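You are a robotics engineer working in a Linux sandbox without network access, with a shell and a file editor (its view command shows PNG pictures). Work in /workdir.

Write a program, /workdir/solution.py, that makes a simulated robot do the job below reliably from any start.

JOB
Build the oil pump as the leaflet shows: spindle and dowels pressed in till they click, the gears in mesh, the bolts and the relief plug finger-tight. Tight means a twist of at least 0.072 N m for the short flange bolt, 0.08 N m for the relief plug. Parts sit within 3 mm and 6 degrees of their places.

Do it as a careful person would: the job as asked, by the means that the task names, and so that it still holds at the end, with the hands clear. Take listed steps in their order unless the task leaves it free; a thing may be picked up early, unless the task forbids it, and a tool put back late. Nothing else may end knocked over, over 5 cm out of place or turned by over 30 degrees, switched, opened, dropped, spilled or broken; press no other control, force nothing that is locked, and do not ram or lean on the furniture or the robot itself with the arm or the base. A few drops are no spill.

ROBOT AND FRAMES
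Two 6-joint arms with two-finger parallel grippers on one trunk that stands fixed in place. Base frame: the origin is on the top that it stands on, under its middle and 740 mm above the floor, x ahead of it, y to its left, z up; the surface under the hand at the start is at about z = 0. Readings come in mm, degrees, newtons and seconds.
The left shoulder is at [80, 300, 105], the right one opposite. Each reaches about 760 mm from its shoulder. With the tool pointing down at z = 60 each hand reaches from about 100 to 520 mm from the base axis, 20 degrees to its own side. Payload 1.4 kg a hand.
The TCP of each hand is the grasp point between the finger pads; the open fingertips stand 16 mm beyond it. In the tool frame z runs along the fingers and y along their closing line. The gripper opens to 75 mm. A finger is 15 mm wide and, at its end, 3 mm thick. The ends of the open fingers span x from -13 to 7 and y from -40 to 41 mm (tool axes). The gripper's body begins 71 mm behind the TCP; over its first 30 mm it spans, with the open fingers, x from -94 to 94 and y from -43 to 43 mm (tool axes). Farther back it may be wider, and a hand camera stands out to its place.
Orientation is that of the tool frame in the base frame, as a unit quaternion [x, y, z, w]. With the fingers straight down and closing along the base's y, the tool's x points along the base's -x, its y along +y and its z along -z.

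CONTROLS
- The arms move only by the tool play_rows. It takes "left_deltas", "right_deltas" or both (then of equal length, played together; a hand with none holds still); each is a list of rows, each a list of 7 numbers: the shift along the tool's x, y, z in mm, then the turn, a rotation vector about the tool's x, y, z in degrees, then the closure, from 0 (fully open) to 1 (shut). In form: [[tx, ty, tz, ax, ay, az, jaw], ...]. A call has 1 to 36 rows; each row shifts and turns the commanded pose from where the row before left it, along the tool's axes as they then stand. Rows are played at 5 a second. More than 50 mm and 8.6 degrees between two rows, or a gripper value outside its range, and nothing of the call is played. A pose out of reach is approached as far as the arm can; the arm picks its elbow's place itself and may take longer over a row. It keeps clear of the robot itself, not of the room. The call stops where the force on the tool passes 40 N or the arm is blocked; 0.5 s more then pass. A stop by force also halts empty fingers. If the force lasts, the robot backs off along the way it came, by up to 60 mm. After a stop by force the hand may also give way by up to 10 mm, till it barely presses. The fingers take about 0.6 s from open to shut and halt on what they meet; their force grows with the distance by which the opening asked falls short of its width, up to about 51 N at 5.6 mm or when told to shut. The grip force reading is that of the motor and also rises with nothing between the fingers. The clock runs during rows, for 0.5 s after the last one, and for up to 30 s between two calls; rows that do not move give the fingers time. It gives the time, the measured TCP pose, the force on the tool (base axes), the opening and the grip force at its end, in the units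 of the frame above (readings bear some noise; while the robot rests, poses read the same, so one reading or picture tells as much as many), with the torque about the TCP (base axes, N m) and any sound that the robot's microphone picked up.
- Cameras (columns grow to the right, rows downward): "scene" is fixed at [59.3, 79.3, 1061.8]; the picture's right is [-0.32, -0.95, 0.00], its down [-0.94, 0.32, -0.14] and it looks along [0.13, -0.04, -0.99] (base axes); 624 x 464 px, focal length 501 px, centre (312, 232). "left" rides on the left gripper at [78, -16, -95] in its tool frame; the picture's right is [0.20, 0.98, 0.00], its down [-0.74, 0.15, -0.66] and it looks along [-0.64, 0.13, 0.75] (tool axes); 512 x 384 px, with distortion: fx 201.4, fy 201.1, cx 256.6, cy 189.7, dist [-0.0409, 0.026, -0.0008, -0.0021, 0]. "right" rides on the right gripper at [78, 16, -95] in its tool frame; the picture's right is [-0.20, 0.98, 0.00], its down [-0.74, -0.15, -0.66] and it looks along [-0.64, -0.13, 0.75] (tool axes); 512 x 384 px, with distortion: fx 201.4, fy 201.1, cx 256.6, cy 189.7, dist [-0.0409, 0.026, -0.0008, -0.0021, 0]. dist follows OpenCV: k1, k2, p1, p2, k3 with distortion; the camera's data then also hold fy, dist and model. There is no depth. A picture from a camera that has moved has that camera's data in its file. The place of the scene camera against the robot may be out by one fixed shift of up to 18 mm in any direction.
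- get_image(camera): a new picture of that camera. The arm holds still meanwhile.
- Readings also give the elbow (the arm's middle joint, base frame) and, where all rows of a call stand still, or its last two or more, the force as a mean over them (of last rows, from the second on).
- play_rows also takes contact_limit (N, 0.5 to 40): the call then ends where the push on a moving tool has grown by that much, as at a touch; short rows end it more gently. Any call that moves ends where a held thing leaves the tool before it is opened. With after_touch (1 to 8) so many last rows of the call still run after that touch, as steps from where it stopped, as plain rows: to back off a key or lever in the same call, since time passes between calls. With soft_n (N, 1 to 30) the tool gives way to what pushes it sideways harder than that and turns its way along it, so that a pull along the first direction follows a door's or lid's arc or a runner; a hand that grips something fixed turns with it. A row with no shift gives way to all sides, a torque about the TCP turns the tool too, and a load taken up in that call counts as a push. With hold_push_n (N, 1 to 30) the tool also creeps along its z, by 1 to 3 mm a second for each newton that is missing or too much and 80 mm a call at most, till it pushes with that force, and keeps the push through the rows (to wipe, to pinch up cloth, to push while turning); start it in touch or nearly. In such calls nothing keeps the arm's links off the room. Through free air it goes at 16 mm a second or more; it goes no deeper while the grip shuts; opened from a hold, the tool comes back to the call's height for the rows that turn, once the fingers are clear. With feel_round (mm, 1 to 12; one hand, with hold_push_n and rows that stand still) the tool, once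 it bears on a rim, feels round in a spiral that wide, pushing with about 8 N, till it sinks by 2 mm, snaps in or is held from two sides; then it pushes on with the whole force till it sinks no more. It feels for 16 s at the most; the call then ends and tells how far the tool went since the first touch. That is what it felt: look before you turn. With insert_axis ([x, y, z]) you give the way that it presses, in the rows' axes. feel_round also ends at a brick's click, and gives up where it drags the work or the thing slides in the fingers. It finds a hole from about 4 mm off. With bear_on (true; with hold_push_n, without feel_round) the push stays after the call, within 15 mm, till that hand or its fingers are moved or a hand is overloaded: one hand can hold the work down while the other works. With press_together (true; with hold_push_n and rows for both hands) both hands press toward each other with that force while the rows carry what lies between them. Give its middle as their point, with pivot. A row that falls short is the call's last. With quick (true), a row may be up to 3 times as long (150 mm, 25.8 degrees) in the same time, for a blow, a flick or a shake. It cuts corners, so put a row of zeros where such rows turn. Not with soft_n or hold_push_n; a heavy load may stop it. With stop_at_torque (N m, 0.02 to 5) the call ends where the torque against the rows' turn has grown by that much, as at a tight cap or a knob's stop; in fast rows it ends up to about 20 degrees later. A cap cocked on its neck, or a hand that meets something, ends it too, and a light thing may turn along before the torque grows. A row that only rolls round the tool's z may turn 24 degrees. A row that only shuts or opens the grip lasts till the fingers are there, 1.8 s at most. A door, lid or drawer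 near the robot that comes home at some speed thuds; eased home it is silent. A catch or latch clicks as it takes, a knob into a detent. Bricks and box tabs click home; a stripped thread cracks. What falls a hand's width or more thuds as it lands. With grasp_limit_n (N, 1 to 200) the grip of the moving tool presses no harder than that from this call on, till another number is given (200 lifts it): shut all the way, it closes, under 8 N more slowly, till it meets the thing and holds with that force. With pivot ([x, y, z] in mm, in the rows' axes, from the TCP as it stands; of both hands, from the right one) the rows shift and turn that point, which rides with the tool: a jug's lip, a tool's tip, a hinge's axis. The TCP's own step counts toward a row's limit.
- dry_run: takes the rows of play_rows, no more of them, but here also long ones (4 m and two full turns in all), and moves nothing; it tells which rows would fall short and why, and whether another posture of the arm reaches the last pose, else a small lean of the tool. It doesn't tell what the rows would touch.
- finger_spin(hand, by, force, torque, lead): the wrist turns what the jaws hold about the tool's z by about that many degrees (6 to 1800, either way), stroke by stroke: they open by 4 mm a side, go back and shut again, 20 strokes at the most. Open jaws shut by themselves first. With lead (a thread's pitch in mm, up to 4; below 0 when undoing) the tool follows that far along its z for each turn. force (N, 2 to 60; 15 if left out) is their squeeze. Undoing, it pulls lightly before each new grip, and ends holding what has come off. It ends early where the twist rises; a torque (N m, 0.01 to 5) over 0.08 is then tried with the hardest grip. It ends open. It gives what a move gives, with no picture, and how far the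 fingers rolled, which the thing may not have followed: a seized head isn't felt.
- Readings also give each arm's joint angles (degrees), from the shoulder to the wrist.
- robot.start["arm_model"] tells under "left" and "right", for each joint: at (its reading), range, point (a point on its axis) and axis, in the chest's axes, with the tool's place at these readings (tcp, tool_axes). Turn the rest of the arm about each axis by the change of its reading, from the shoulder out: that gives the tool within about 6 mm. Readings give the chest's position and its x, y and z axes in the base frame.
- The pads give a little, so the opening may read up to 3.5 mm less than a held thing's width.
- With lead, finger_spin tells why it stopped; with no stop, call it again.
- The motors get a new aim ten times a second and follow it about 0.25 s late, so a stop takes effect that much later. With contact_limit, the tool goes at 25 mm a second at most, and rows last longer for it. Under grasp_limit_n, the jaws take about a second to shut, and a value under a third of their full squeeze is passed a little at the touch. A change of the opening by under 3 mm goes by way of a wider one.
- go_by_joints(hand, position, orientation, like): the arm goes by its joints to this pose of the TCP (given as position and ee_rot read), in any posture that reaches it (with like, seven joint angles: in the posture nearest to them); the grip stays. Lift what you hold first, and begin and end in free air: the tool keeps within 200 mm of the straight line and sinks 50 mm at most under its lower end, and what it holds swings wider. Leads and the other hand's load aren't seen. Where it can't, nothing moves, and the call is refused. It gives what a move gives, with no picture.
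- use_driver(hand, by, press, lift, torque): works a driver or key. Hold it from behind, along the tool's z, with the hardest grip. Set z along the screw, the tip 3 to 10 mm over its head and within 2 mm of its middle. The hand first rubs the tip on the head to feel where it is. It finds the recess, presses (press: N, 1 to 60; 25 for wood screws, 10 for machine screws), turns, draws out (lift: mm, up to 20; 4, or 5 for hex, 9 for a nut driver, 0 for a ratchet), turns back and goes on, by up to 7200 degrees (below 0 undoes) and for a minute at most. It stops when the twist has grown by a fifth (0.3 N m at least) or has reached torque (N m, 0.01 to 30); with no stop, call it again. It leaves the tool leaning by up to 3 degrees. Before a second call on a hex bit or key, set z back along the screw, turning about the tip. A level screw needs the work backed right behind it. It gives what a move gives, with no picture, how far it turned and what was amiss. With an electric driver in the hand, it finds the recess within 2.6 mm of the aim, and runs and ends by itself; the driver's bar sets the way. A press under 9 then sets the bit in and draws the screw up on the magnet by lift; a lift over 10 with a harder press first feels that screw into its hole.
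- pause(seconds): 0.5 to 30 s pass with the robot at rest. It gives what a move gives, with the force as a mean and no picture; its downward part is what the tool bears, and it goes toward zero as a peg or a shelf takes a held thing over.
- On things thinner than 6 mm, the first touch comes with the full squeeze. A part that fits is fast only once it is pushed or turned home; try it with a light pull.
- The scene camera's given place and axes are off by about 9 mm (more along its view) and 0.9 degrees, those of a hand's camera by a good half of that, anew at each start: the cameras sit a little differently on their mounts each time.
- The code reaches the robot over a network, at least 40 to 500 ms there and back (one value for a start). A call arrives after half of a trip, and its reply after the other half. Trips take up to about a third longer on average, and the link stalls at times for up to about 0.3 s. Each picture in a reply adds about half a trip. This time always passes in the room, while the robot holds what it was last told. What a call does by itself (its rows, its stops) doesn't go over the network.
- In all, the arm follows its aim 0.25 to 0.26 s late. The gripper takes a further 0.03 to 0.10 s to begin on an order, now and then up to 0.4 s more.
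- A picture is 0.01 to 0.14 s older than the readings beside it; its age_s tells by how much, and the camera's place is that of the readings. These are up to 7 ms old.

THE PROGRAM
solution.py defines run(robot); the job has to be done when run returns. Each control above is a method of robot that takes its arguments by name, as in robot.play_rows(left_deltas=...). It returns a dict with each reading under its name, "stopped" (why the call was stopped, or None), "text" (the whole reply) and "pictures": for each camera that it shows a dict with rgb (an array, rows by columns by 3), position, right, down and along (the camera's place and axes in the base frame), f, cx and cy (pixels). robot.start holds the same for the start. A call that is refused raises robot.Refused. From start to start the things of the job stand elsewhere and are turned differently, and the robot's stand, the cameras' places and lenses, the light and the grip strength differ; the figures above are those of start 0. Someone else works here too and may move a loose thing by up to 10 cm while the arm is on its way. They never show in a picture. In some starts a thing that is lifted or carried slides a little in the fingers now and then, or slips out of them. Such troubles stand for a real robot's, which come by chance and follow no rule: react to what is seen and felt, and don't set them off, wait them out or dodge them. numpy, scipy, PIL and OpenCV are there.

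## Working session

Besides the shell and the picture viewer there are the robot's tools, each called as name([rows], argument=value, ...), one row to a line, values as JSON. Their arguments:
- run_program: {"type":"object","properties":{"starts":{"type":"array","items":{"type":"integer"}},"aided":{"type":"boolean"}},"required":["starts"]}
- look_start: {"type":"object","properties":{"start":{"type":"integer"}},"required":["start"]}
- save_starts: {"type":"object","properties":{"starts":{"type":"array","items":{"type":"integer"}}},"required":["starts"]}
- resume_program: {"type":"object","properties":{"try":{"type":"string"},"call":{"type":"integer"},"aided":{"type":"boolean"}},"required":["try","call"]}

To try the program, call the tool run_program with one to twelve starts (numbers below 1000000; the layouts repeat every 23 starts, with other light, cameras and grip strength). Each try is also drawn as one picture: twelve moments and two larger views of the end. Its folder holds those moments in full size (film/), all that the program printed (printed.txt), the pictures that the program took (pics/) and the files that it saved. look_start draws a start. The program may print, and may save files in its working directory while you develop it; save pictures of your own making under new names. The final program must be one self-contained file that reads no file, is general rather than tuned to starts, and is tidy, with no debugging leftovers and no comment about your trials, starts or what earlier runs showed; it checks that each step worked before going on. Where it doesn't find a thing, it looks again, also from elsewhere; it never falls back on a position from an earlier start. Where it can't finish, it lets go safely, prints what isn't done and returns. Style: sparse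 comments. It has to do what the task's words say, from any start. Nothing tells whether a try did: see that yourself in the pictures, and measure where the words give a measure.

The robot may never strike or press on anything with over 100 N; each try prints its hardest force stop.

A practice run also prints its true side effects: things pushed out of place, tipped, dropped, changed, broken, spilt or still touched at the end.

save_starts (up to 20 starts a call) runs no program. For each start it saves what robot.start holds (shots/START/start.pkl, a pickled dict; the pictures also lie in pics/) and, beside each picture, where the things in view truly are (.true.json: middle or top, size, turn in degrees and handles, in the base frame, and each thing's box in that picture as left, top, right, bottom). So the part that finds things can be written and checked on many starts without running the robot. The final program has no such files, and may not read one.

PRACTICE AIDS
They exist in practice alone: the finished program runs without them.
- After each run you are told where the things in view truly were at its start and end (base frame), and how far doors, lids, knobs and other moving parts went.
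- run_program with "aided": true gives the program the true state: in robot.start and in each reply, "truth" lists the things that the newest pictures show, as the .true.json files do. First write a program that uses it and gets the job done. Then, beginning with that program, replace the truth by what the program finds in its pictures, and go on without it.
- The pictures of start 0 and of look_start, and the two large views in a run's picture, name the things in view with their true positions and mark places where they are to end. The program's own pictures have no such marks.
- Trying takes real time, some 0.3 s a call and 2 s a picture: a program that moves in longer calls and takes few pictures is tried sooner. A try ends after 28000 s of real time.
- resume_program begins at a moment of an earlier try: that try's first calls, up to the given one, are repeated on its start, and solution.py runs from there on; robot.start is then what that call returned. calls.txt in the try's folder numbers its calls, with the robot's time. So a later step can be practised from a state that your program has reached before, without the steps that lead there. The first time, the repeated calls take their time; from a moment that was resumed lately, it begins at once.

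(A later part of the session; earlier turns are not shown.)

```bash
cd /workdir && cat src/g_*.py src/i_*.py
```

```text
# ------------------------------------------------------------------ things

MAT, STEEL, BLACK, GOLD, BLUE, COPPER, FLANK, MIRROR = range(8)


def circle(radius):
    angles = np.arange(0, 360, 20) * DEG
    return radius * np.column_stack([np.cos(angles), np.sin(angles)])


def hexagon(flats):
    angles = np.arange(30, 360, 60) * DEG
    return flats / math.sqrt(3) * np.column_stack([np.cos(angles), np.sin(angles)])


def gear_outline():
    half = np.array([[11.0, -2.0, 0], [15.3, -2.5, 0], [19.2, -0.7, 0]])
    tooth = np.vstack([half, half[::-1] * [1, -1, 1]])
    return np.vstack([tooth @ rot_z(k * TOOTH).T for k in range(9)])[:, :2]


def oblong(half_x, half_y):
    return box_corners((-half_x, -half_y), (half_x, half_y))


def leaflet_edges():
    edges = Edges([(x, 0, 0) for x in range(-200, 201, 16)], [(0, -1, 0)] * 26, SOLID)
    for s, z in itertools.product((-1, 1), np.repeat([12, 39, 66, 99], 3)):
        edges += Edges([(s * 210, 0.463 * z, z)], [(s, 0, 0)], BRIGHT, [(0, 0.42, 0.907)])
    return edges


def holes(places, z, radius):
    return [ring(x, y, z, radius, DARK) for x, y in places]


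def pocket(x, y):
    rim = ring(x, y, 34, 19.65, ANY, 2.5)
    return rim[rim.points[:, 0] * np.sign(x) > 2]


class Kind:
    """A sort of thing: slices from its foot up, each with two heights, an outline and materials.

    The top of a large thing is given by its rim and the marks on it."""

    def __init__(self, name, slices, count=1, period=None, tilts=(0,), top=()):
        self.name, self.slices, self.count, self.period, self.tilts, self.top = name, slices, count, period, tilts, top
        self.edges = sum(top[1:], top[0]) if top else None
        self.height = slices[-1][1]
        self.materials = {material for piece in slices for material in piece[3:]}
        self.hulls = [np.vstack([np.column_stack([outline, np.full(len(outline), z)]) for z in (low, high)])
                      for low, high, outline, *_ in slices]
        self.corners = np.vstack(self.hulls)
        self.box = box_corners(self.corners.min(0), self.corners.max(0))
        self.radius = length(self.corners - self.height / 2 * UP).max()
        self.centre = np.average([hull.mean(0) for hull in self.hulls], 0, [np.ptp(hull, axis=0).prod() for hull in self.hulls])

    def middle(self, pose):
        return apply(pose, self.height / 2 * UP)

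    def resting(self, place, yaw=0.0, tilt=0.0):
        """The pose with the middle over a place and the lowest point level with it."""
        pose = frame(rotation=rot_z(yaw) @ rot([0, tilt, 0])) @ frame(-self.height / 2 * UP)
        return shifted(pose, place - apply(pose, self.corners)[:, 2].min() * UP)

    def slabs(self, pose):
        slabs = []
        for hull in self.hulls:
            middle, half = hull.mean(0), np.ptp(hull, axis=0) / 2
            radius = length((hull - middle)[:, :2]).max()
            sizes = (*half, 5) if len(hull) == 8 else (radius, radius, half[2], radius)
            slabs.append((inverse(pose @ frame(middle)), sizes))
        return slabs

    def draw(self, labels, pixels, eye_height):
        ends = np.cumsum([2 * len(outline) for _, _, outline, _, _ in self.slices])[:-1]
        pieces = zip(self.slices, np.split(np.rint(np.clip(pixels, -3000, 3000) * 8).astype(np.int32), ends))
        for (low, high, _, side, face), rims in sorted(pieces, key=lambda piece: -abs(piece[0][0] + piece[0][1] - 2 * eye_height)):
            under, over = np.split(rims, 2)
            if side == FLANK:
                for share in np.linspace(0, 1, 9):
                    cv2.fillPoly(labels, [(under + share * (over - under)).astype(np.int32)], side, shift=3)
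            else:
                cv2.fillConvexPoly(labels, cv2.convexHull(rims), side, shift=3)
            if not low < eye_height < high:
                cv2.fillPoly(labels, [over if eye_height > high else under], face, shift=3)

    def silhouette(self, view, pose):
        """Those rims of the slices that bound the part's picture; the pose leads into the camera's frame."""
        points, normals = [], []
        for rim in (half for hull in self.hulls for half in np.split(hull, 2)):
            for a, b in zip(rim, np.roll(rim, -1, 0)):
                count = math.ceil(length(b - a) / 1.3)
                points += [a + (b - a) * (k + 0.5) / count for k in range(count)]
                normals += [unit(np.cross(b - a, UP))] * count
        rims, drawn = Edges(points, normals, ANY), np.zeros(np.multiply(view.size[::-1], 4), np.uint8)
        self.draw(drawn, 4 * view.pixels(apply(pose, self.corners)), inverse(pose)[2, 3])
        pixels, outwards = rims.in_picture(view, pose)
        return rims[sample(drawn, 4 * (pixels + np.array([0.45, 1.2, 2.2])[:, None, None] * outwards)).max(0) == 0]


TOOTH, FLAT = 40 * DEG, 60 * DEG
BOLT_HOLES, DOWEL_HOLES = [(-39, -20), (39, 20), (-39, 20), (39, -20)], [(-44.5, 0), (44.5, 0)]
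IDLER_AXIS, DRIVE_AXIS, TOWER_AXIS = (-16, 0), (16, 0), (78, 0)

DOWEL = Kind("dowel", [(0, 1.2, circle(3.8), GOLD, GOLD), (1.2, 21.8, circle(5), GOLD, GOLD),
                       (21.8, 23, circle(3.8), GOLD, GOLD)], 2, tilts=(0, 90))
SPINDLE = Kind("spindle", [(0, 1.2, circle(4.6), MIRROR, MIRROR), (1.2, 38.3, circle(6), MIRROR, STEEL),
                           (38.3, 40, circle(4.4), STEEL, STEEL)], tilts=(0, 90))
IDLER = Kind("idler gear", [(0, 19.9, gear_outline(), FLANK, STEEL), (19.9, 20, circle(6.2), FLANK, FLANK)],
             period=TOOTH, tilts=(0, 90))
DRIVE = Kind("drive gear", [(0, 10.3, circle(6), FLANK, STEEL), (10.3, 30.3, gear_outline(), FLANK, STEEL),
                            (30.3, 55.8, circle(6), MIRROR, STEEL), (55.8, 56.5, circle(5), STEEL, STEEL)],
             period=TOOTH, tilts=(0, 52, 90, 116))
BOLT = Kind("bolt", [(0, 25, circle(4), BLACK, BLACK), (25, 27, circle(8.5), BLACK, BLACK),
                     (27, 36, hexagon(13), BLACK, BLACK)], 4, FLAT, (0, 80, 180))
PLUNGER = Kind("plunger", [(0, 17.3, circle(8), GOLD, GOLD), (17.3, 18, circle(7), GOLD, GOLD)], tilts=(0, 90))
PLUG = Kind("relief plug", [(0, 15, circle(6), BLUE, BLUE), (15, 23, circle(8), MIRROR, STEEL),
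                            (23, 24.5, circle(12), COPPER, COPPER), (24.5, 36.5, hexagon(19), STEEL, STEEL)],
            period=FLAT, tilts=(0, 76, 180))
SMALL = DOWEL, SPINDLE, IDLER, DRIVE, BOLT, PLUNGER, PLUG

TOWER_BORE = ring(*TOWER_AXIS, 49.2, 8.5, DARK)
BODY = Kind("pump body", [(0, 34, oblong(54, 29)), (0, 30, oblong(12, 14) + (66, 0)), (0, 49.5, circle(15) + TOWER_AXIS)],
            top=[rounded_rim(54, 29, 34, 9, SOLID), *holes(BOLT_HOLES, 34, 4.15), *holes(DOWEL_HOLES, 34, 5.15),
                 pocket(*IDLER_AXIS), pocket(*DRIVE_AXIS), TOWER_BORE])
COVER = Kind("cover", [(0, 15, oblong(54, 29))], period=2 * math.pi,
             top=[rounded_rim(54, 29, 9.4, 9.4, SOLID), *holes(BOLT_HOLES, 14.4, 4.55), *holes(DOWEL_HOLES, 9.6, 5.2),
                  ring(*IDLER_AXIS, 14.5, 6.2, BRASS), ring(*DRIVE_AXIS, 15.4, 9.9, DARK)])
BOLT_RACK = Kind("bolt holder", [(0, 22, oblong(72, 42))],
                 top=[rounded_rim(72, 42, 22, 5.5, BRIGHT), *holes([(48, 0)], 22, 8.45),
                      *holes([(-46, 23), (0, 23), (-46, -23), (0, -23)], 22, 4.35)])
PARTS_RACK = Kind("parts holder", [(0, 14, oblong(70, 46))],
                  top=[rounded_rim(70, 46, 14, 5.5, BRIGHT), *holes([(46, -25)], 14, 8.4),
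                       *holes([(-46, 23), (46, 23)], 14, 6.35), *holes([(-46, -25), (0, -25)], 14, 5.35)])
LARGE = BODY, COVER, BOLT_RACK, PARTS_RACK

POLE = Kind("pole", [(0, 50, circle(51)), (50, 115, circle(47)), (115, 250, circle(29)), (250, 700, circle(29))],
            top=[ring(0, 0, 0, 48.5, SOLID, 3)])
PLATE = Kind("base plate", [(0, 3, oblong(38, 102))], top=[rounded_rim(36, 100, 2, 6, SOLID)])
PLINTH = Kind("room over a base plate", [(0, 55, oblong(34, 103))])


def evidence(cues):
    """For each material, from -1 to 1, how much more a pixel looks like it than like the mat."""
    dark, solid, yellow = np.moveaxis(cues, -1, 0)
    mat = ((solid < 0.25) & (dark < 0.55) & (abs(yellow) < 0.08)).astype(np.float32)
    dark = dark - cv2.GaussianBlur(mat * dark, (0, 0), 7) / (cv2.GaussianBlur(mat, (0, 0), 7) + 0.02)
    tinted = 4 * np.maximum(abs(yellow) - 0.08, 0)
    black = (dark + 0.5 * np.minimum(solid, 1)) / 0.9 - tinted
    steel = np.minimum(solid / 0.95, 1) - 1.5 * np.maximum(dark - 0.3, 0) - np.maximum(solid - 1.15, 0) - tinted
    amounts = [0 * dark + 0.5, steel, black, yellow / 0.46, -yellow / 0.34, solid / 1.6 - tinted / 2, black, steel]
    return 2 * np.clip(amounts, 0, 1) - 1


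class Patch:
    """The piece of a picture round a place, enlarged, to compare drawn parts with."""

    def __init__(self, view, place, radius, cell=0.3):
        self.view = view
        pixels = view.project(place + radius * np.vstack([np.eye(3), -np.eye(3), box_corners([-0.6] * 3, [0.6] * 3)]))
        self.low = np.clip(pixels.min(0), 0, np.subtract(view.size, 4)).astype(int)
        high = np.clip(pixels.max(0), self.low + 4, view.size).astype(int)
        cut = np.s_[self.low[1]:high[1], self.low[0]:high[0]]
        self.zoom = int(np.clip(round(length(place - view.pose[:3, 3]) / view.focal[0] / cell), 2, 4))
        gains = evidence(view.cues[cut])
        telling = (view.plain[cut] > 0) | (gains[STEEL:FLANK].max(0) < -0.2) | (gains[[GOLD, BLUE]].max(0) > -0.2)
        self.free = cv2.resize(telling.astype(np.uint8), None, fx=self.zoom, fy=self.zoom, interpolation=cv2.INTER_NEAREST)
        self.gains = [cv2.resize(cv2.GaussianBlur(gain * telling, (0, 0), 0.6), None, fx=self.zoom, fy=self.zoom) for gain in gains]

    def compare(self, kind, pose):
        """The evidence for a part in this pose and the most that there could be, in pixels."""
        pixels = (self.view.project(apply(pose, kind.corners)) - self.low + 0.5) * self.zoom - 0.5
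        low, high = (np.clip(bound, 0, self.free.shape[::-1]).astype(int) for bound in (pixels.min(0), pixels.max(0) + 2))
        if (high <= low).any():
            return np.zeros(2)
        cut = np.s_[low[1]:high[1], low[0]:high[0]]
        labels = np.zeros((high - low)[::-1], np.uint8)
        kind.draw(labels, pixels - low, (self.view.pose[:3, 3] - pose[:3, 3]) @ pose[:3, 2])
        labels *= self.free[cut]
        total = np.zeros(2)
        for material in kind.materials:
            inside = labels == material
            weight = {FLANK: 0.3, MIRROR: 1 - abs(pose[2, 2])}.get(material, 1.0)
            total += weight * np.array([self.gains[material][cut][inside].sum(), np.count_nonzero(inside)])
        return total / self.zoom ** 2


def fit_part(kind, patches, posed, starts, steps, doubt=None, effort=150):
    """Tunes the numbers that posed turns into a pose; gives them, the evidence and its most."""
    def totals(numbers):
        return sum((patch.compare(kind, posed(numbers)) for patch in patches), np.zeros(2))

    def cost(numbers):
        return (doubt(numbers) if doubt else 0) - totals(numbers)[0]

    numbers = min(np.array(starts, float), key=cost)
    for size in (1.0, -0.3):
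        simplex = numbers + size * np.vstack([np.zeros(len(steps)), np.diag(steps)])
        options = dict(initial_simplex=simplex, maxfev=effort // 2, xatol=0.02, fatol=0.2)
        numbers = optimize.minimize(cost, numbers, method="Nelder-Mead", options=options).x
    return numbers, *totals(numbers)


def resting_pose(kind, tilt, level, numbers):
    return kind.resting(np.array([numbers[0], numbers[1], level]), numbers[2] / 12, tilt)


# ------------------------------------------------------ moving and looking

FLOOR, CARRY = 57.0, 76.0  # no loose part is taller than the first; hands and loads travel above the second
STATIONS = np.array([[46, -31, 107, 79, 12, -108], [7, 7, 95, 81, 42, -104], [27, -8, 105, 81, -27, 56],
                     [-12, -7, 111, 72, -47, 81], [-29, -20, 123, 53, -28, 111], [-7, 5, 96, 77, -30, 104],
                     [49, 2, 98, 79, -35, 112], [94, -43, 127, 78, -20, 111]]) * DEG
PARKED = np.array([72, -23, 115, 80, 0, 108]) * DEG
MIRRORED = {"left": np.ones(6), "right": np.array([-1, 1, 1, 1, -1, -1.0])}


class Rig:
    """Both arms, and the bench as they have seen it."""

    def __init__(self, robot):
        self.robot, self.readings, self.snaps, self.last_view = robot, robot.start, 0, {}
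        self.arms = [Arm(self, side) for side in SIDES]
        self.bench = Bench({arm.side: arm.model for arm in self.arms})
        self.random = np.random.default_rng(0)

    def call(self, name, **arguments):
        try:
            reply = getattr(self.robot, name)(**arguments)
        except self.robot.Refused as refusal:
            reply = {"stopped": f"refused: {refusal}", "text": ""}
        self.readings = {**self.readings, **reply}
        self.snaps += any(line.startswith("heard") and ("snap" in line or "click" in line) for line in reply["text"].splitlines())
        return reply

    def other(self, arm):
        return self.arms[arm is self.arms[0]]

    def room(self, arm, opening=None, without=None, floor=FLOOR):
        """The obstacles as they are now; with an opening, as the bare hand will find them down at its work."""
        other, load = self.other(arm), []
        posture, spheres = PARKED * MIRRORED[other.side], arm_spheres(other.side, 75)
        if opening is None:
            posture, opening = other.posture(), max(arm.opening, arm.width())
            load = [(*corner, 2) for corner in apply(arm.load.hold, arm.load.kind.box)] if arm.load else []
        else:
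            floor = -10.0
        spheres = spheres[spheres[:, 4] > 4]
        return Room(arm.model, arm_spheres(arm.side, opening, load), (other.model.centres(posture, spheres), spheres[:, 4]),
                    self.bench.slabs(without), self.bench.leaflet, self.bench.walls, floor)

    def travel(self, arm, posture, floor=FLOOR, then=()):
        """Goes to a posture, provided that the arm can then follow some further commands."""
        for margin in (15, 18, 10, 5):
            route = self.room(arm, floor=floor).route(arm.posture(arm.command), posture, margin, self.random)
            if route and arm.clear_of_itself([*(commands := arm.way_through(route[1:])), *then]):
                arm.play(commands)
                if length(arm.read_pose()[:3, 3] - arm.command[:3, 3]) > 7:
                    arm.shake([arm.command])
                    arm.anchor(1)
                if length(arm.pose()[:3, 3] - arm.model.tool(posture)[:3, 3]) < 12:
                    return
            elif arm.load is None and arm.opening < arm.width() - 3:
                arm.play([arm.opening])
        raise Detour(f"there is no free way for the {arm.side} arm")

    def park(self, arm):
        if abs(arm.posture() - PARKED * MIRRORED[arm.side]).max() > 8 * DEG:
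            self.travel(arm, PARKED * MIRRORED[arm.side])

    def hover(self, arm, pose):
        """Takes the hand to carrying height behind a pose, with the other arm out of its way."""
        posture = arm.model.posture(raised(pose, arm.load), 30, 1)
        self.park(self.other(arm))
        if posture is not None:
            with contextlib.suppress(Detour):
                self.travel(arm, posture, then=[arm.aim(stop) for stop in between(arm.model.tool(posture), pose, 30)])
                return
        arm.barred.append(pose)
        raise Detour(f"the {arm.side} hand has to come another way")

    def rise(self, arm, straight=14):
        pose = arm.pose()
        if raised(pose, arm.load)[2, 3] > pose[2, 3] + 8:
            stops = between(pose, shifted(pose, straight * UP), 7)
            stops += between(stops[-1], raised(stops[-1], arm.load), 20)
            arm.play([arm.aim(stop) for stop in [pose] + stops + stops[-1:]])

    def look(self, arm):
        view = View(arm.side, self.call("get_image", camera=arm.side)["pictures"][arm.side], arm.width())
        view.arms, view.load = {each.side: each.joints() for each in self.arms}, arm.load
        if view.joints is None:
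            view.joints = arm.joints()
        self.bench.prepare(view)
        self.last_view[arm.side] = view
        return view

    def survey(self, arm, scatter=0.0):
        views = []
        for k, station in enumerate(STATIONS * MIRRORED[arm.side]):
            station = np.clip(station + scatter * self.random.normal(size=6), JOINT_LOW + 4 * DEG, JOINT_HIGH - 4 * DEG)
            arm.opening = 10.5 if k % 4 else 75.0
            if self.room(arm, floor=80).clearance(station) > 8:
                with contextlib.suppress(Trouble):
                    self.travel(arm, arm.model.true_joints(station), 80)
                    views.append(self.look(arm))
        self.park(arm)
        return views

    def get_bearings(self):
        scene, views = View("scene", self.robot.start["pictures"]["scene"]), []
        self.bench.find_leaflet(scene)
        self.bench.walls = find_walls(scene)
        for scatter in (0, 6 * DEG, 10 * DEG):
            for arm in self.arms:
                views += self.survey(arm, scatter)
            own = {arm: [view for view in views if view.camera == arm.side] for arm in self.arms}
            if min(map(len, own.values())) >= 4:
                for arm in self.arms:
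                    arm.model.mount = find_mount(own[arm])
                self.bench.take_in(views)
                if self.bench.all(BODY):
                    self.bench.find_small(views)
                    self.bench.sight_small(views)
                    return
        raise Stuck("the pump body isn't to be seen")

    def view_of(self, place, bearing):
        """A close picture of a place, looking about along a bearing from the nearer arm's line to it."""
        arm = min(self.arms, key=lambda each: length(place - BASES[each.side]))
        arm.opening, outwards = 75.0, math.atan2(*(place - BASES[arm.side])[1::-1])
        self.park(self.other(arm))
        for back, turn in itertools.product((55, 120, 200), (0, 20, -20, 40, -40, 70, -70)):
            yaw = outwards + bearing + turn * DEG
            posture = arm.model.posture(hand_down(place * [1, 1, 0] + rot_z(yaw) @ [-back, 0, 125], yaw), 16, 2)
            if posture is not None and self.room(arm).clearance(posture) > 16:
                with contextlib.suppress(Trouble):
                    self.travel(arm, posture)
                    return [self.look(arm)]
        return []

    def resurvey(self):
        views = []
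        for arm in self.arms:
            self.park(self.other(arm))
            views += self.survey(arm, 3 * DEG)
        return views

    def comb(self, side):
        places = [np.array([x, side * y, 0.0]) for x in (120, 260, 400) for y in (60, 210, 360, 510)]
        bearings = self.random.uniform(-100, 100, len(places)) * DEG
        return [view for place, bearing in zip(places, bearings) if inside_by(self.bench.mat, place) > 0
                for view in self.view_of(place, bearing)]

    def searches(self, kind):
        """Looks ever more widely while a thing is missing, and gives each set of pictures that didn't show it."""
        bench, hints, follows = self.bench, self.bench.hints[kind], 0
        sweeps = [self.resurvey, functools.partial(self.comb, 1), functools.partial(self.comb, -1)]
        while bench.missing(kind):
            if hints and follows < 4:
                focus, follows = hints.pop(), follows + 1
                views = [view for bearing in (-85, 0, 85) for view in self.view_of(focus, bearing * DEG)]
            elif sweeps:
                focus, follows, views = None, 0, sweeps.pop(0)()
            else:
                bench.letdowns.clear()
                raise Trouble(f"the {kind.name} isn't to be seen")
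            bench.find_again(kind, views, focus)
            if bench.missing(kind):
                yield views
        hints.clear()

    def find(self, kind):
        for _ in self.searches(kind):
            pass


def backed(pose, height):
    """A pose drawn back along the fingers till it is so much higher."""
    return shifted(pose, height * pose[:3, 2] / min(pose[2, 2], -0.5))


def raised(pose, load):
    points = np.vstack([[TIP], apply(load.hold, load.kind.corners)]) if load else [TIP]
    return backed(pose, CARRY - apply(pose, points)[:, 2].min())
```

```bash
cd /workdir && cat src/h_*.py
```

```text
# ------------------------------------------------------- what is on the bench

class Thing:
    """Its spot is replaced whenever it may have moved. The pose of a vague thing is no more than a guess."""

    def __init__(self, kind, pose, vague=False):
        self.kind, self.spot, self.vague = kind, Spot(pose), vague

    @property
    def pose(self):
        return self.spot.pose

    def middle(self):
        return self.kind.middle(self.pose)

    def tilt(self):
        return math.acos(np.clip(self.pose[2, 2], -1, 1))

    def yaw(self):
        return math.atan2(-self.pose[0, 1], self.pose[1, 1])


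def shade(view, mask, points, value=0, grow=2):
    points = apply(inverse(view.pose), points)
    points = points[points[:, 2] > 0.42 * length(points[:, :2])]
    if len(points) > 2:
        paint(mask, view.pixels(points), value, grow)


def matlike(cues):
    dark, solid, yellow = np.moveaxis(cues, -1, 0)
    return 1 - np.clip(np.maximum(np.maximum(solid, dark - 0.15 + solid / 2) / 0.85, abs(yellow) / 0.35), 0, 1)


def inside_by(outline, place):
    return cv2.pointPolygonTest(outline, (float(place[0]), float(place[1])), True)


def stroke(angle, half):
    end = np.rint(half * np.array([math.cos(angle), math.sin(angle)])).astype(int)
    return cv2.line(np.zeros((2 * half + 1,) * 2, np.uint8), half - end, half + end, 1)


def find_walls(view):
    """The mat's far edges as outward normals and offsets: the bench's back may rise there."""
    mat = (matlike(cv2.blur(view.cues, (5, 5))) > 0.6).astype(np.uint8)
    count, labels, stats, _ = cv2.connectedComponentsWithStats(cv2.morphologyEx(mat, cv2.MORPH_OPEN, np.ones((5, 5))))
    large = [k for k in range(1, count) if stats[k, cv2.CC_STAT_AREA] > 400]
    if not large:
        return []
    pixels = cv2.approxPolyDP(cv2.convexHull(np.argwhere(np.isin(labels, large))[:, ::-1]), 3, True)[:, 0].astype(float)
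    corners, walls = view.on_plane(pixels, 0)[:, :2], []
    for k in range(len(corners)):
        normal = unit((corners[k] - corners[k - 1])[::-1] * [1, -1])
        normal *= np.sign(normal @ (corners[k] - corners.mean(0)))
        if normal[0] > 0.5 and length(corners[k] - corners[k - 1]) > 500 and view.sees((pixels[k] + pixels[k - 1]) / 2):
            walls.append((normal, max(normal @ corners[k] + 30, 620)))
    return walls


def best_match(views, edges, poses, gap):
    """The pose at which edges agree best with many pictures, comparing so far to each side of them."""
    scores, usual = np.zeros(len(poses)), edges.moved(poses[len(poses) // 2])
    sides = np.array([[apply(pose, edges.points + s * edges.normals) for pose in poses] for s in (-gap, gap)])
    for view in views:
        inner, outer = view.project(sides)
        agree = np.clip(edge_contrast(sample(view.cues, inner), sample(view.cues, outer), edges.kinds), 0, 1)
        facing = ((view.pose[:3, 3] - usual.points) * usual.normals).sum(1) > 20
        scores += ((agree - 0.2) * view.sees(inner) * (facing | (edges.points[:, 2] > 0))).sum(1)
    return poses[scores.argmax()]


def fit_upright(views, edges, pose, span, turn):
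    shifts, turns = np.linspace(-span, span, 17), np.unique(np.linspace(-turn, turn, 5))
    return best_match(views, edges, [pose @ frame((x, y, 0), rot_z(yaw)) for x in shifts for y in shifts for yaw in turns], span / 9)


class Bench:
    """Where things are, as far as the pictures have shown it."""

    CELL = 2.5
    GRID = ground_grid((-60, -720), (720, 720), CELL)
    BALL = unit(np.vstack([np.eye(3), -np.eye(3), box_corners([-1] * 3, [1] * 3)])) * 1.15
    SHEET = np.array([(x, y, z) for x in range(-215, 216, 43) for z in range(0, 271, 30) for y in (0.463 * z - 5, 193 - 0.26 * z)])

    def __init__(self, models):
        self.models, self.sightings, self.things, self.fitted = models, [], [], []
        self.fixtures = [Thing(POLE, frame())] + [Thing(PLATE, frame(base)) for base in BASES.values()]
        self.leaflet, self.walls, self.mat = None, [], None
        self.clutter, self.from_clutter = np.zeros(self.GRID.shape[:2], np.uint8), None
        self.hints, self.letdowns, self.dropped_at = collections.defaultdict(list), [], None

    def all(self, kind):
        return [thing for thing in self.things if thing.kind is kind]

    def body(self):
        return self.all(BODY)[0]

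    def missing(self, kind):
        return kind.count - len(self.all(kind)) - sum(other is kind for other, _ in self.fitted)

    def seat_of(self, kind):
        return next((seat for other, seat in self.fitted if other is kind), None)

    def lose(self, kind, place, dropped=False):
        self.hints[kind].append(place)
        if dropped:
            self.dropped_at = place

    def forget(self, thing):
        """Gives up a thing that wasn't as it seemed."""
        self.things.remove(thing)
        self.letdowns.append(thing.middle())
        self.lose(thing.kind, thing.middle())

    def put(self, kind, pose):
        tilt = min(np.multiply(kind.tilts, DEG), key=lambda each: abs(math.cos(each) - pose[2, 2]))
        yaw = math.atan2(pose[1, 2], pose[0, 2]) if tilt else heading(pose)
        self.things.append(Thing(kind, kind.resting(kind.middle(pose) * [1, 1, 0], yaw, tilt)))

    def contents(self, without=None):
        items = [(thing.kind, thing.pose) for thing in self.things + self.fixtures if thing is not without]
        return items + [(kind, body.pose @ seat) for kind, seat in self.fitted for body in self.all(BODY)]

    def slabs(self, without=None):
        return [slab for kind, pose in self.contents(without) for slab in (PLINTH if kind is PLATE else kind).slabs(pose)]

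    def space_at(self, points, without=None):
        cells = (points - self.GRID[0, 0])[None, :, 1::-1] / self.CELL
        gaps = [slab_distance(points, self.slabs(without)), sample(self.from_clutter, cells)[0],
                [inside_by(self.mat, point) for point in points]]
        return np.min(gaps + ([] if self.leaflet is None else [leaflet_distance(points, self.leaflet)]), 0)

    def edges(self, kind):
        if kind is not BODY:
            return kind.edges
        lid = self.seat_of(COVER)
        edges = BODY.edges if lid is None else COVER.edges.moved(lid) + TOWER_BORE
        for part, seat in self.fitted:
            if part in (BOLT, PLUG) or lid is None and part is not SPINDLE:
                edges = edges[length((edges.points - seat[:3, 3])[:, :2]) > part.box[:, 0].max() + 1]
        return edges

    def share_seen(self, view, thing, border=3):
        return view.sees(view.project(apply(thing.pose, self.edges(thing.kind).points)), border).mean()

    def prepare(self, view, without=None):
        """Gives a hand's picture its true pose and marks where it shows more than mat."""
        model = self.models[view.camera]
        view.pose = model.camera(view.joints)[0]
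        view.free = np.ones_like(view.free)
        hide_gripper(view, model.mount)
        for hull in view.load.kind.hulls if view.load else ():
            paint(view.free, view.pixels(apply(inverse(model.mount) @ view.load.hold, hull)), 0, 4)
        view.plain = view.free.copy()
        hulls = [apply(pose, hull) for kind, pose in self.contents(without) for hull in kind.hulls]
        for side, joints in view.arms.items():
            spheres = arm_spheres(side, 40)
            spheres = spheres[(spheres[:, 4] > 15) & (spheres[:, 0] < (3 if side == view.camera else 7))]
            centres = self.models[side].centres(self.models[side].true_joints(joints), spheres)
            hulls += [centre + radius * self.BALL for centre, radius in zip(centres, spheres[:, 4])]
        if self.leaflet is not None:
            hulls.append(apply(self.leaflet, self.SHEET))
        for hull in hulls:
            shade(view, view.plain, hull)

    def sight(self, view, thing, doubt, span):
        """A sighting of a large thing near where it is thought to be, or None."""
        edges, pose = self.edges(thing.kind), inverse(view.pose) @ thing.pose
        if self.share_seen(view, thing) < 0.12 + doubt / 30 or length(pose[:3, 3]) > 480:
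            return None
        bare = np.ones_like(view.free)
        for part, seat in self.fitted if thing.kind is BODY else ():
            for hull in (apply(seat, hull) for hull in part.hulls):
                if hull[:, 2].max() > 52:
                    paint(bare, view.pixels(apply(pose, np.maximum(hull, (-np.inf, -np.inf, 44)))), 0, 2)
        edges = edges[sample(bare, edges.in_picture(view, pose)[0][None])[0] > 0]
        pixels, normals = edges.in_picture(view, pose)
        spread = camera_spread(inverse(pose), doubt, doubt * DEG / 3)
        shift, _ = best_shift(view, pixels, normals, edges.kinds, span, 2)
        start = move_for_shift(view, pose, edges.points, shift, spread)
        move, information, found = fit_edges([(view, pose, edges)], spread, (7, 5, 4, 3, 2, 1.5), start)
        if found < (0.55 if thing.kind in (BODY, COVER) else 0.9):
            return None
        return Sighting(view, thing.spot, pose @ twist(move), information)

    def locate(self, view, thing, point=(0, 0, 0)):
        """Corrects a thing's place from a close picture. Gives its pose, with a point of it where that picture has it, or None."""
        if thing.kind in SMALL:
            return self.locate_small(view, thing)
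        trial = Thing(thing.kind, thing.pose)
        sighting = self.sight(view, trial, 3, 8)
        if sighting is None:
            trial.spot.pose, score = search(view, self.edges(thing.kind), thing.pose[:2, 3] - 125, thing.pose[:2, 3] + 125)
            sighting = self.sight(view, trial, 3, 8) if score > 0.5 else None
        if sighting is None:
            return None
        self.sightings.append(sighting)
        self.calibrate((30, 6, 4, 4))
        if sighting not in self.sightings:
            return None
        thing.spot, seen = trial.spot, self.models[view.camera].camera(view.joints)[0] @ sighting.pose
        return shifted(thing.pose, apply(seen, point) - apply(thing.pose, point))

    def locate_small(self, view, thing):
        kind, tilt = thing.kind, thing.tilt()
        self.prepare(view, thing)
        turns = np.arange(-2, 3) * kind.period / 5 if kind.period and not 0.1 < tilt < 3 else [0]
        starts = [(*(thing.middle()[:2] + shift), 12 * (thing.yaw() + turn))
                  for turn in turns for shift in itertools.product((0, -2.5, 2.5), repeat=2)]
        posed = functools.partial(resting_pose, kind, tilt, 0)
        numbers, score, most = fit_part(kind, [Patch(view, thing.middle(), kind.radius + 22)], posed, starts, [1.5, 1.5, 1.5])
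        if score < 0.25 * most + 3 or length(numbers[:2] - thing.middle()[:2]) > 10:
            return None
        thing.spot = Spot(posed(numbers))
        return thing.pose

    def measure_load(self, view):
        """The load as it truly sits in the fingers. One picture can't tell a small lean from a shift."""
        (kind, hold, _), model, view = view.load, self.models[view.camera], copy.copy(view)
        view.free = np.ones_like(view.free)
        hide_gripper(view, model.mount, 2)
        tip, part = inverse(model.mount) @ frame(TIP), frame(-TIP) @ hold

        def fit(slide, lean, play):
            spread = np.diag(np.square([0.3, 0.25, 0.3, 0.5 * DEG, play * DEG, (3 if kind.period == TOOTH else 0.5) * DEG]))
            spread[:3, :3] += np.outer(*[(1.2, 0, 1.2)] * 2)
            start = np.array([slide, 0, slide, 0, lean * DEG, 0])
            edges = Edges(kind.edges.points, kind.edges.normals, ANY) if kind is COVER else kind.silhouette(view, tip @ twist(start) @ part)
            move, _, found = fit_edges([(view, tip, edges.moved(part))], spread, (3, 2, 1.5, 1.5), start)
            return found - 0.02 * length(move[:3]) - 0.4 * abs(move[4]), move

        for leans, play in (((0, -7, 7), 2.5), ((0,), 0.25)):
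            found, move = max((fit(slide, lean, play) for slide in (0, -1.5, 1.5, 3) for lean in leans), key=lambda each: each[0])
            if abs(move[4]) > 3.5 * DEG:
                break
        return Load(kind, frame(TIP) @ twist(move) @ part if found > 0.4 else hold)

    def read_teeth(self, view, kind):
        """Notes how a fitted gear's teeth stand. Tells whether they were seen."""
        seat, angles = self.seat_of(kind), np.arange(0, 360, 4) * DEG
        points = seat[:3, 3] * [1, 1, 0] + np.array([rot_z(angle) @ (radius, 0, 34) for radius in (14, 15, 16, 17) for angle in angles])
        pixels = view.project(apply(self.body().pose, points))
        seen = view.sees(pixels)
        if seen.mean() < 0.4:
            return False
        light = -sample(view.cues, pixels[None])[0, seen, 0]
        wave = np.mean((light - light.mean()) * np.exp(9j * np.tile(angles, 4)[seen])) / (light.std() + 0.02)
        if abs(wave) > 0.25:
            seat[:3, :3] = rot_z(np.angle(wave) / 9)
        return abs(wave) > 0.25

    def shows_plunger(self, view):
        pixels = view.project(apply(self.body().pose, ring(*TOWER_AXIS, 51, 4, ANY).points))
        return view.sees(pixels).all() and np.median(sample(view.cues, pixels[None])[0, :, 0]) > 0.5

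    def shows_fitted(self, view, kind):
        if self.locate(view, self.body()) is None:
            return False
        return kind is COVER or (self.shows_plunger(view) if kind is PLUNGER else self.read_teeth(view, kind))

    def calibrate(self, rounds=(6, 4, 4)):
        if self.sightings:
            misfits = adjust(self.models, self.sightings, rounds)
            self.sightings = [s for s, misfit in zip(self.sightings, misfits) if misfit < 40]

    def find_large(self, kind, views):
        best, score = None, 0.74
        for view in sorted(views, key=lambda view: abs(view.pose[1, 3])):
            if score < 0.88:
                middle = view.on_plane(view.centre - (0, 60), 0)[:2]
                best, score = max((best, score), search(view, self.edges(kind), middle - 240, middle + 240), key=lambda hit: hit[1])
        return best

    def find_leaflet(self, view):
        pose, score = search(view, leaflet_edges(), (300, -500), (750, 500), 4.0, np.arange(-160, -19, 1.5) * DEG)
        if score > 0.62:
            self.leaflet = pose

    def take_in(self, views):
        """Finds the large things in the first pictures and calibrates the arms on them."""
        for doubt, span, rounds in ((8, 40, (1000, 100, 20, 6, 4, 4)), (5, 20, (20, 6, 4, 4)), (3, 8, (6, 4, 4))):
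            for view in views:
                self.prepare(view)
            for kind in LARGE:
                if self.missing(kind) and (pose := self.find_large(kind, views)) is not None:
                    self.things.append(Thing(kind, pose))
            large = [thing for thing in self.things if thing.kind in LARGE]
            for thing in large if self.sightings else ():
                thing.spot.pose = best_match(views, thing.kind.edges, [thing.pose, thing.pose @ HALF_TURN], 1.8)
            self.sightings = [s for view in views for thing in large if (s := self.sight(view, thing, doubt, span))]
            self.calibrate(rounds)
            self.things = [thing for thing in self.things if any(s.spot is thing.spot for s in self.sightings)]
        for fixture in self.fixtures:
            fixture.spot.pose = fit_upright(views, fixture.kind.edges, fixture.pose, 20, 0)
        if self.leaflet is not None:
            for span, turn in ((96, 4 * DEG), (32, 2 * DEG), (12, 1 * DEG)):
                self.leaflet = fit_upright(views, leaflet_edges(), self.leaflet, span, turn)

    def strangeness(self, views, points):
        """For each point, the share of the pictures that show something unknown there, and their weight."""
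        total = np.zeros(points.shape[:2] + (2,), np.float32)
        for view in views:
            mat, local = matlike(view.cues), apply(inverse(view.pose), points)
            telling = (view.plain > 0) | (mat > 0.6)
            weight = (local[..., 2] > 0.45 * length(local)) * (length(local) < 620) * (400 / length(local)) ** 2
            total += sample(np.dstack([telling * (1 - mat), telling]).astype(np.float32), view.pixels(local)) * weight[..., None]
        return total[..., 0] / (total[..., 1] + 0.1), total[..., 1]

    def map_mat(self, views):
        share, weight = self.strangeness(views, self.GRID + 5 * UP)
        if self.mat is None:
            bare = cv2.erode(((share < 0.3) & (weight > 0.3)).astype(np.uint8), np.ones((9, 9)))
            self.mat = cv2.convexHull(self.GRID[bare > 0, :2].astype(np.float32))
        self.clutter[weight > 1] = share[weight > 1] > 0.6
        self.from_clutter = self.CELL * cv2.distanceTransform(1 - cv2.morphologyEx(self.clutter, cv2.MORPH_OPEN, np.ones((3, 3))), cv2.DIST_L2, 3)

    def unexplained(self, views, outline, level):
        """Places on a level surface where all pictures show something small that isn't known."""
        peaks = []
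        for height in (5, 19, 37):
            share, _ = self.strangeness(views, self.GRID + (level + height) * UP)
            long = np.max([cv2.morphologyEx(share, cv2.MORPH_OPEN, stroke(k * 15 * DEG, 14)) for k in range(12)], 0)
            peaks.append(cv2.GaussianBlur(share - long, (0, 0), 0.8))
        peak = np.max(peaks, 0)
        labels, count = ndimage.label((peak > 0.3) & (peak > 0.7 * cv2.dilate(peak, np.ones((7, 7)))))
        places = [self.GRID[labels == k].mean(0) for k in 1 + np.argsort(ndimage.minimum(-peak, labels, range(1, count + 1)))]
        return [place + level * UP for place in places if inside_by(outline, place) > 0 and self.could_rest(place + level * UP)]

    def could_rest(self, place):
        reach = min(length((place - base)[:2]) for base in BASES.values())
        return place[0] > -15 and 58 < reach < 625 and slab_distance(place + 6 * UP, self.slabs()) > 0.3

    def patches(self, views, place, radius, count=4):
        place = place + 15 * UP
        clear = [view for view in views if view.sees(view.project(place)) and length(view.pose[:3, 3] - place) < 620]
        around = place + 14 * self.BALL

        def worth(view):
            return sample(view.plain, view.project(around)[None]).mean() ** 2 / length(view.pose[:3, 3] - place)
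        return [Patch(view, place, radius, 0.3 if len(views) == 1 else 0.5) for view in sorted(clear, key=worth)[-count:]]

    def identify(self, views, place, kinds=SMALL):
        """The small part that explains the pictures round a place best, after its quality."""
        patches, tries = self.patches(views, place, 58), []
        for kind in kinds:
            for tilt in np.multiply(kind.tilts, DEG):
                yaws = np.arange(12) * 30 * DEG if 0 < tilt < 3 else np.arange(4) * kind.period / 4 if kind.period else [0]
                starts = [(*place[:2], 12 * yaw) for yaw in yaws]
                posed = functools.partial(resting_pose, kind, tilt, place[2])
                tries.append((*fit_part(kind, patches, posed, starts, [3, 3, 3], effort=20), kind, posed))
        fits = [(*fit_part(kind, patches, posed, [numbers + (0, 0, 12 * turn)], [3, 3, 3], effort=100), kind, posed)
                for numbers, _, _, kind, posed in sorted(tries, key=lambda fit: fit[1])[-5:]
                for turn in (0, math.pi)[:1 + (kind in (BOLT, DRIVE, PLUG) and abs(posed(numbers)[2, 2]) < 0.9)]]
        numbers, score, most, kind, posed = max(fits, key=lambda fit: fit[1])
        thing = Thing(kind, posed(numbers))
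        rays = [unit(patch.view.pose[:3, 3] - thing.middle()) for patch in patches if patch.compare(kind, thing.pose) @ (1, -0.2) > 1.5]
        thing.vague = all(length(a - b) < 0.2 for a, b in itertools.combinations(rays, 2))
        letdowns = sum(length((other - thing.middle())[:2]) < 20 for other in self.letdowns)
        return score / (most + 15) * (length(numbers[:2] - place[:2]) < 22) - 0.1 * letdowns, thing

    def find_small(self, views, focus=None):
        """Adds the missing small parts. One that shows from a single side only gives a hint, unless it was in focus."""
        for view in views:
            self.prepare(view)
        self.map_mat(views)
        found = []
        for place in self.unexplained(views, self.mat, 0):
            if all(quality < 0.45 or length((thing.middle() - place)[:2]) > 12 for quality, thing in found):
                found.append(self.identify(views, place))
        for quality, thing in sorted(found, key=lambda hit: hit[1].vague - hit[0]):
            if quality > 0.3 and self.missing(thing.kind) and self.could_rest(thing.middle() * [1, 1, 0]):
                if thing.vague and (focus is None or length((thing.middle() - focus)[:2]) > 30):
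                    self.hints[thing.kind].insert(0, thing.middle())
                else:
                    self.things.append(thing)
        for view in views:
            self.prepare(view)
        self.map_mat(views)

    def levelled(self, view):
        """A copy of a picture in which the bare tops of the large things look like the mat."""
        view, tops = copy.copy(view), np.zeros_like(view.free)
        pieces = [(apply(pose, hull), kind, pose, k) for kind, pose in self.contents() for k, hull in enumerate(kind.hulls)]
        for hull, kind, pose, k in sorted(pieces, key=lambda piece: piece[0][:, 2].max()):
            shade(view, tops, hull)
            if kind in LARGE and k == 0:
                rim, *marks = kind.top
                shade(view, tops, apply(pose, rim.points - 2.5 * rim.normals), 1 + LARGE.index(kind), 0)
                for mark in marks:
                    shade(view, tops, apply(pose, mark.points + mark.normals))
        view.cues, view.plain = view.cues.copy(), view.plain.copy()
        for label in np.unique(tops * view.free)[1:]:
            top = tops * view.free == label
            cues = view.cues[top] - np.median(view.cues[top], 0)
            cues[:, 1] = np.clip(abs(cues[:, 0]) / 0.3 - 0.4, 0, 1)
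            view.cues[top], view.plain[top] = cues, 1
        return view

    def find_stray(self, kind, views):
        """Looks for a small part on top of the large things."""
        views, found = [self.levelled(view) for view in views], []
        for rim in (apply(pose, other.top[0].points) for other, pose in self.contents() if other in LARGE):
            outline = cv2.convexHull(rim[:, :2].astype(np.float32))
            found += [self.identify(views, place, [kind]) for place in self.unexplained(views, outline, rim[0, 2] + 0.5)]
        quality, thing = max((hit for hit in found if not hit[1].vague), key=lambda hit: hit[0], default=(0, None))
        if quality > 0.25:
            self.things.append(Thing(kind, thing.pose, vague=True))

    def find_again(self, kind, views, focus):
        if kind in SMALL:
            self.find_small(views, focus)
        elif (pose := self.find_large(kind, views)) is not None:
            self.things.append(Thing(kind, best_match(views, self.edges(kind), [pose, pose @ HALF_TURN], 1.8)))

    def sight_small(self, views):
        """Adds the small parts to what the arms are calibrated on."""
        for thing, view in itertools.product([thing for thing in self.things if thing.kind in SMALL], views):
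            corners = view.project(apply(thing.pose, thing.kind.corners))
            if not view.sees(corners, 8).all() or length(view.pose[:3, 3] - thing.middle()) > 450:
                continue
            self.prepare(view, thing)
            if sample(view.plain, corners[None]).min() == 0:
                continue
            ray = thing.middle() - view.pose[:3, 3]
            across = np.linalg.svd(ray[None])[2][1:]
            numbers, score, most = fit_part(thing.kind, [Patch(view, thing.middle(), thing.kind.radius + 20)],
                                            lambda shift: shifted(thing.pose, shift @ across), [(0, 0)], [1.5, 1.5], effort=60)
            if score > 0.5 * most:
                slope = np.hstack([across @ thing.pose[:3, :3], np.cross(thing.kind.height / 2 * UP, across @ thing.pose[:3, :3])])
                pose = inverse(view.pose) @ shifted(thing.pose, numbers @ across)
                self.sightings.append(Sighting(view, thing.spot, pose, slope.T @ slope * (view.focal[0] / 0.3 / length(ray)) ** 2))
        self.calibrate()
```

```bash
cd /workdir && cat src/j_*.py; 
```

```text
# ---------------------------------------------------------------- planning

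# From the foot: the fingertips' height on a standing part and the pads' place on a lying one.
# Then the least and most that the fingers may read on it, and how far they open to let it go.
Handling = collections.namedtuple("Handling", "tips lying least most release")
HANDLING = {DOWEL: Handling(15, 17, 6, 11, 18), SPINDLE: Handling(29, 33, 8, 13, 20),
            IDLER: Handling(12, 14, 32, 40, 46), DRIVE: Handling(42, 48, 8, 13, 22),
            BOLT: Handling(29.3, 26, 5, 18, 24), PLUNGER: Handling(11, 12, 12, 17, 25),
            PLUG: Handling(28.5, 24, 9, 25, 34), COVER: Handling(2, 0, 54, 60, 70)}

# Heights of the part's foot in the body: where it first meets something, is let go, and ends.
Step = collections.namedtuple("Step", "kind place entry depth seat")
STEPS = ([Step(DOWEL, hole, 34, 23, 23) for hole in DOWEL_HOLES]
         + [Step(SPINDLE, IDLER_AXIS, 14, 3, 3), Step(IDLER, IDLER_AXIS, 43, 25, 14),
            Step(DRIVE, DRIVE_AXIS, 23.7, 4, 4), Step(COVER, (0, 0), 60, 34, 34.3)]
         + [Step(BOLT, hole, 49, 31.5, 24) for hole in BOLT_HOLES]
         + [Step(PLUNGER, TOWER_AXIS, 49.5, 40.5, 8), Step(PLUG, TOWER_AXIS, 49.5, 31.3, 26.8)])
PITCH = {BOLT: 1.25, PLUG: 1.5}

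Reach = collections.namedtuple("Reach", "cost pose")
Grasp = collections.namedtuple("Grasp", "cost arm pose hold")
Seating = collections.namedtuple("Seating", "cost pose swing")  # swing: how far the hand can turn from there, clockwise
Placing = collections.namedtuple("Placing", "moves pose")  # moves: how often it has to be set down after this

LEANS = np.array([0, 10, -10, 20, -20, 30, -30, 37, -37, 44, -44]) * DEG


def cheapest(options):
    return min(filter(None, options), key=lambda option: option[0], default=None)


def slant(hold):
    """The lean at which the hand holds its part upright."""
    return math.atan2(-hold[0, 2], -hold[2, 2])


def squared(hold):
    """A hold once the flat pads have centred and straightened the part."""
    hold = frame(TIP, rot(np.cross(hold[:3, 2], unit(hold[:3, 2] * [1, 0, 1])))) @ frame(-TIP) @ hold
    return shifted(hold, (0, -hold[1, 3], 0))


def column(arm, room, pose, below, above, least):
    """How well the hand can come to a pose and go on straight down, or None."""
    posture = arm.model.posture(pose, 3, 3)
    if posture is None or arm.is_barred(reached := arm.model.tool(posture)):
        return None
    stops = [shifted(reached, z * UP) for z in np.arange(-below, 0, 9)] + [backed(reached, min(z, above)) for z in (0, 8, 18, 30, 45, 99)]
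    postures = [arm.model.posture(stop, 12, 1) for stop in stops]
    gap = -1 if any(each is None for each in postures) else room.clearance(np.array(postures)).min()
    tilt = length(reached[:3, 2] - pose[:3, 2]) / DEG
    cramp = max(0, 12 - joint_margin(posture) / DEG)
    return Reach(5 * tilt + 0.3 * max(0, 12 - gap) ** 2 + 0.5 * cramp, reached) if gap > least else None


def ways_to_take(kind, pose, lean):
    """Sets of tool poses, each with a cost, that give the same hold on a part."""
    handling, axis = HANDLING[kind], pose[:3, 2]

    def tool(point, yaw, deeper=0):
        placed = hand_down(apply(pose, point), yaw, lean) @ frame(deeper * UP - TIP)
        return shifted(placed, max(0, 1 - apply(placed, [(-8, 0, 16), (6, 0, 16)])[:, 2].min()) * UP)

    if kind is COVER:
        return [[(abs(x) / 2, tool((x, 0, handling.tips), heading(pose) + turn))] for x in (0, 16, -16) for turn in (0, math.pi)]
    if abs(axis[2]) < 0.95:
        return [[(0, tool(handling.lying * UP, math.atan2(axis[1], axis[0]) + turn, 4))] for turn in (0, math.pi)]
    turns = np.arange(0, 360, 20 if kind is IDLER else 15) * DEG
    return [[(abs(wrap(turn, FLAT)) / DEG * (kind in PITCH), tool((handling.tips if axis[2] > 0 else 9) * UP, heading(pose) + math.pi / 2 + turn))
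             for turn in turns]]


class Planner:
    """Works out how a part gets to its seat, if need be by way of the bench and the other hand."""

    def __init__(self, rig, step, thing=None):
        self.rig, self.bench, self.step, self.kind, self.thing = rig, rig.bench, step, step.kind, thing
        release = HANDLING[step.kind].release
        self.opening = min(75, release + 12)
        self.wide = {arm: rig.room(arm, self.opening, thing) for arm in rig.arms}
        self.narrow = {arm: rig.room(arm, release, thing) for arm in rig.arms}
        self.seatings, self.moves = {}, {}

    def grasps(self, pose, leans):
        for lean, arm in itertools.product(leans, self.rig.arms):
            for ways in ways_to_take(self.kind, pose, lean):
                options, now = [], arm.pose()
                for cost, tool in ways:
                    if reach := column(arm, self.wide[arm], tool, 0, CARRY, 2.5):
                        cost += reach.cost + abs(lean) / DEG + 2 * length(tool[:3, 0] - now[:3, 0])
                        options.append(Grasp(cost, arm, reach.pose, squared(inverse(reach.pose) @ pose)))
                if options:
                    yield cheapest(options)

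    def seat_yaws(self):
        if self.kind is COVER:
            return [0.0]
        if self.kind is DRIVE:
            return np.arange(9) * TOOTH - heading(self.bench.seat_of(IDLER))
        return np.arange(0, -360, -10) * DEG

    def seating(self, arm, hold):
        """The best pose with the part just over its seat, or None."""
        key = arm, round(slant(hold) / DEG), self.kind in (COVER, DRIVE) and tuple(np.round(hold[0], 1))
        if key not in self.seatings:
            steep = abs(slant(hold)) > (6 if self.kind in PITCH else 23) * DEG
            self.seatings[key] = None if steep else cheapest(self.seatings_for(arm, hold))
        return self.seatings[key]

    def seatings_for(self, arm, hold):
        step, body, reaches = self.step, self.bench.body().pose, []
        foot = apply(body, (*step.place, step.entry + 4))
        for yaw in self.seat_yaws():
            tool = frame(foot, body[:3, :3] @ rot_z(yaw)) @ inverse(hold)
            below = min(foot[2] - (step.seat if step.kind in PITCH else step.depth), apply(tool, TIP)[2] - max(step.entry, 34) - 6)
            reaches.append(column(arm, self.narrow[arm], tool, max(below, 9 * (step.kind is IDLER)), CARRY - foot[2], 1))
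        for k, reach in enumerate(reaches):
            run = list(itertools.takewhile(bool, (reaches * 2)[k:k + (19 if step.kind in PITCH else 1)]))
            flats = (len(run) - 1) // 6
            if run and (flats or step.kind not in PITCH):
                cost = max(each.cost for each in run[:6 * flats + 1]) + (60 / flats if flats else 0)
                cost -= 0.12 * min(apply(inverse(reach.pose), body[:3, 3])[0], 20)
                yield Seating(cost, shifted(reach.pose, foot - (reach.pose @ hold)[:3, 3]), flats * FLAT)

    def moves_from(self, pose):
        """How often a part that rests in this pose has to be set down before it can be fitted."""
        if pose[2, 2] < 0.95:
            return 2 if any(abs(slant(grasp.hold)) < 56 * DEG for grasp in self.grasps(pose, LEANS[5:])) else 9
        grasps = list(self.grasps(pose, LEANS[:1]))
        return 0 if any(grasp.cost < 16 and self.seating(grasp.arm, grasp.hold) for grasp in grasps) else 1 if grasps else 9

    def free_places(self, arm):
        places = ground_grid((110, -620), (470, 621), 20).reshape(-1, 3)
        own, far = (length(places - BASES[each.side]) for each in (arm, self.rig.other(arm)))
        space = self.bench.space_at(places, self.thing) - length(self.kind.corners[:, :2]).max()
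        worth = np.minimum(space, 60) - 0.3 * np.maximum(far - 400, 0) - 0.3 * np.maximum(own - 390, 0)
        worth[(space < 14) | (own < 190) | (own > 465)] = -np.inf
        for _ in range(24):
            if worth.max() > -np.inf:
                place = places[worth.argmax()]
                worth[length(places - place) < 45] = -np.inf
                yield place

    def placing(self, arm, hold):
        """The best way to set a held part down, or None."""
        for tilt in np.multiply(self.kind.tilts[:2], DEG * np.sign(slant(hold))):
            if abs(slant(hold) - tilt) < 62 * DEG:
                break
        else:
            return None
        best, places = None, list(self.free_places(arm))
        for k, place in enumerate(places):
            reaches = []
            for yaw in np.arange(0, 360, 15) * DEG:
                tool = hand_down((0, 0, 0), yaw, slant(hold) - tilt)
                lowest = apply(tool @ hold, self.kind.corners)[:, 2].min()
                tool = shifted(tool, place - (*self.kind.middle(tool @ hold)[:2], lowest))
                reaches.append(column(arm, self.wide[arm], tool, 0, CARRY, 5))
            for reach in sorted(filter(None, reaches), key=lambda each: each.cost)[:24 if self.kind is COVER or tilt else 1]:
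                best = cheapest([best, Placing(self.moves_from(reach.pose @ hold) + reach.cost / 100, reach.pose)])
                if best.moves < (2.1 if tilt else 0.04 + 0.02 * k):
                    return best
        return best

    def direct_grasp(self):
        for leans in (LEANS[:1], LEANS[1:5] if self.thing.tilt() < 0.3 else LEANS[1:]):
            best = cheapest(grasp._replace(cost=grasp.cost + seating.cost) for grasp in self.grasps(self.thing.pose, leans)
                            if (seating := self.seating(grasp.arm, grasp.hold)))
            if best:
                return best
        return None

    def relay_grasp(self):
        best = None
        for grasp in sorted(self.grasps(self.thing.pose, LEANS), key=lambda each: each.cost + 2 * abs(slant(each.hold)) / DEG)[:6]:
            if placing := self.placing(grasp.arm, grasp.hold):
                best = cheapest([best, grasp._replace(cost=grasp.cost + 100 * (1 + placing.moves))])
                if placing.moves < 1:
                    break
        return best

    def viewpoint(self, arm, pose):
        """A pose near this one from which the load shows against the mat, with the body beside it."""
        view, room, body = copy.copy(self.rig.last_view[arm.side]), self.rig.room(arm), self.bench.body()
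        view.opening, view.load = arm.width(), arm.load
        self.bench.prepare(view)
        options = []
        for radius, angle in itertools.product((25, 50, 75, 100, 130, 160), np.arange(0, 360, 20) * DEG):
            posture = arm.model.posture(shifted(raised(pose, arm.load), radius * rot_z(angle)[:, 0]), 9, 2)
            if posture is not None and room.clearance(posture) > 10 and not arm.is_barred(tool := arm.model.tool(posture)):
                view.pose = tool @ arm.model.mount
                rays = apply(tool @ arm.load.hold, self.kind.box) - view.pose[:3, 3]
                behind = np.vstack([view.pose[:3, 3] + rays * (z - view.pose[2, 3]) / np.minimum(rays[:, 2:], -20) for z in (0, 16, 32, 48)])
                cost = 5 * max(0, 6 - self.bench.space_at(behind).min()) - 250 * self.bench.share_seen(view, body, 25)
                options.append(Reach(cost + 0.2 * radius + 0.3 * length(view.pose[:3, 3] - body.pose[:3, 3]), tool))
        return cheapest(options).pose if options else pose
```

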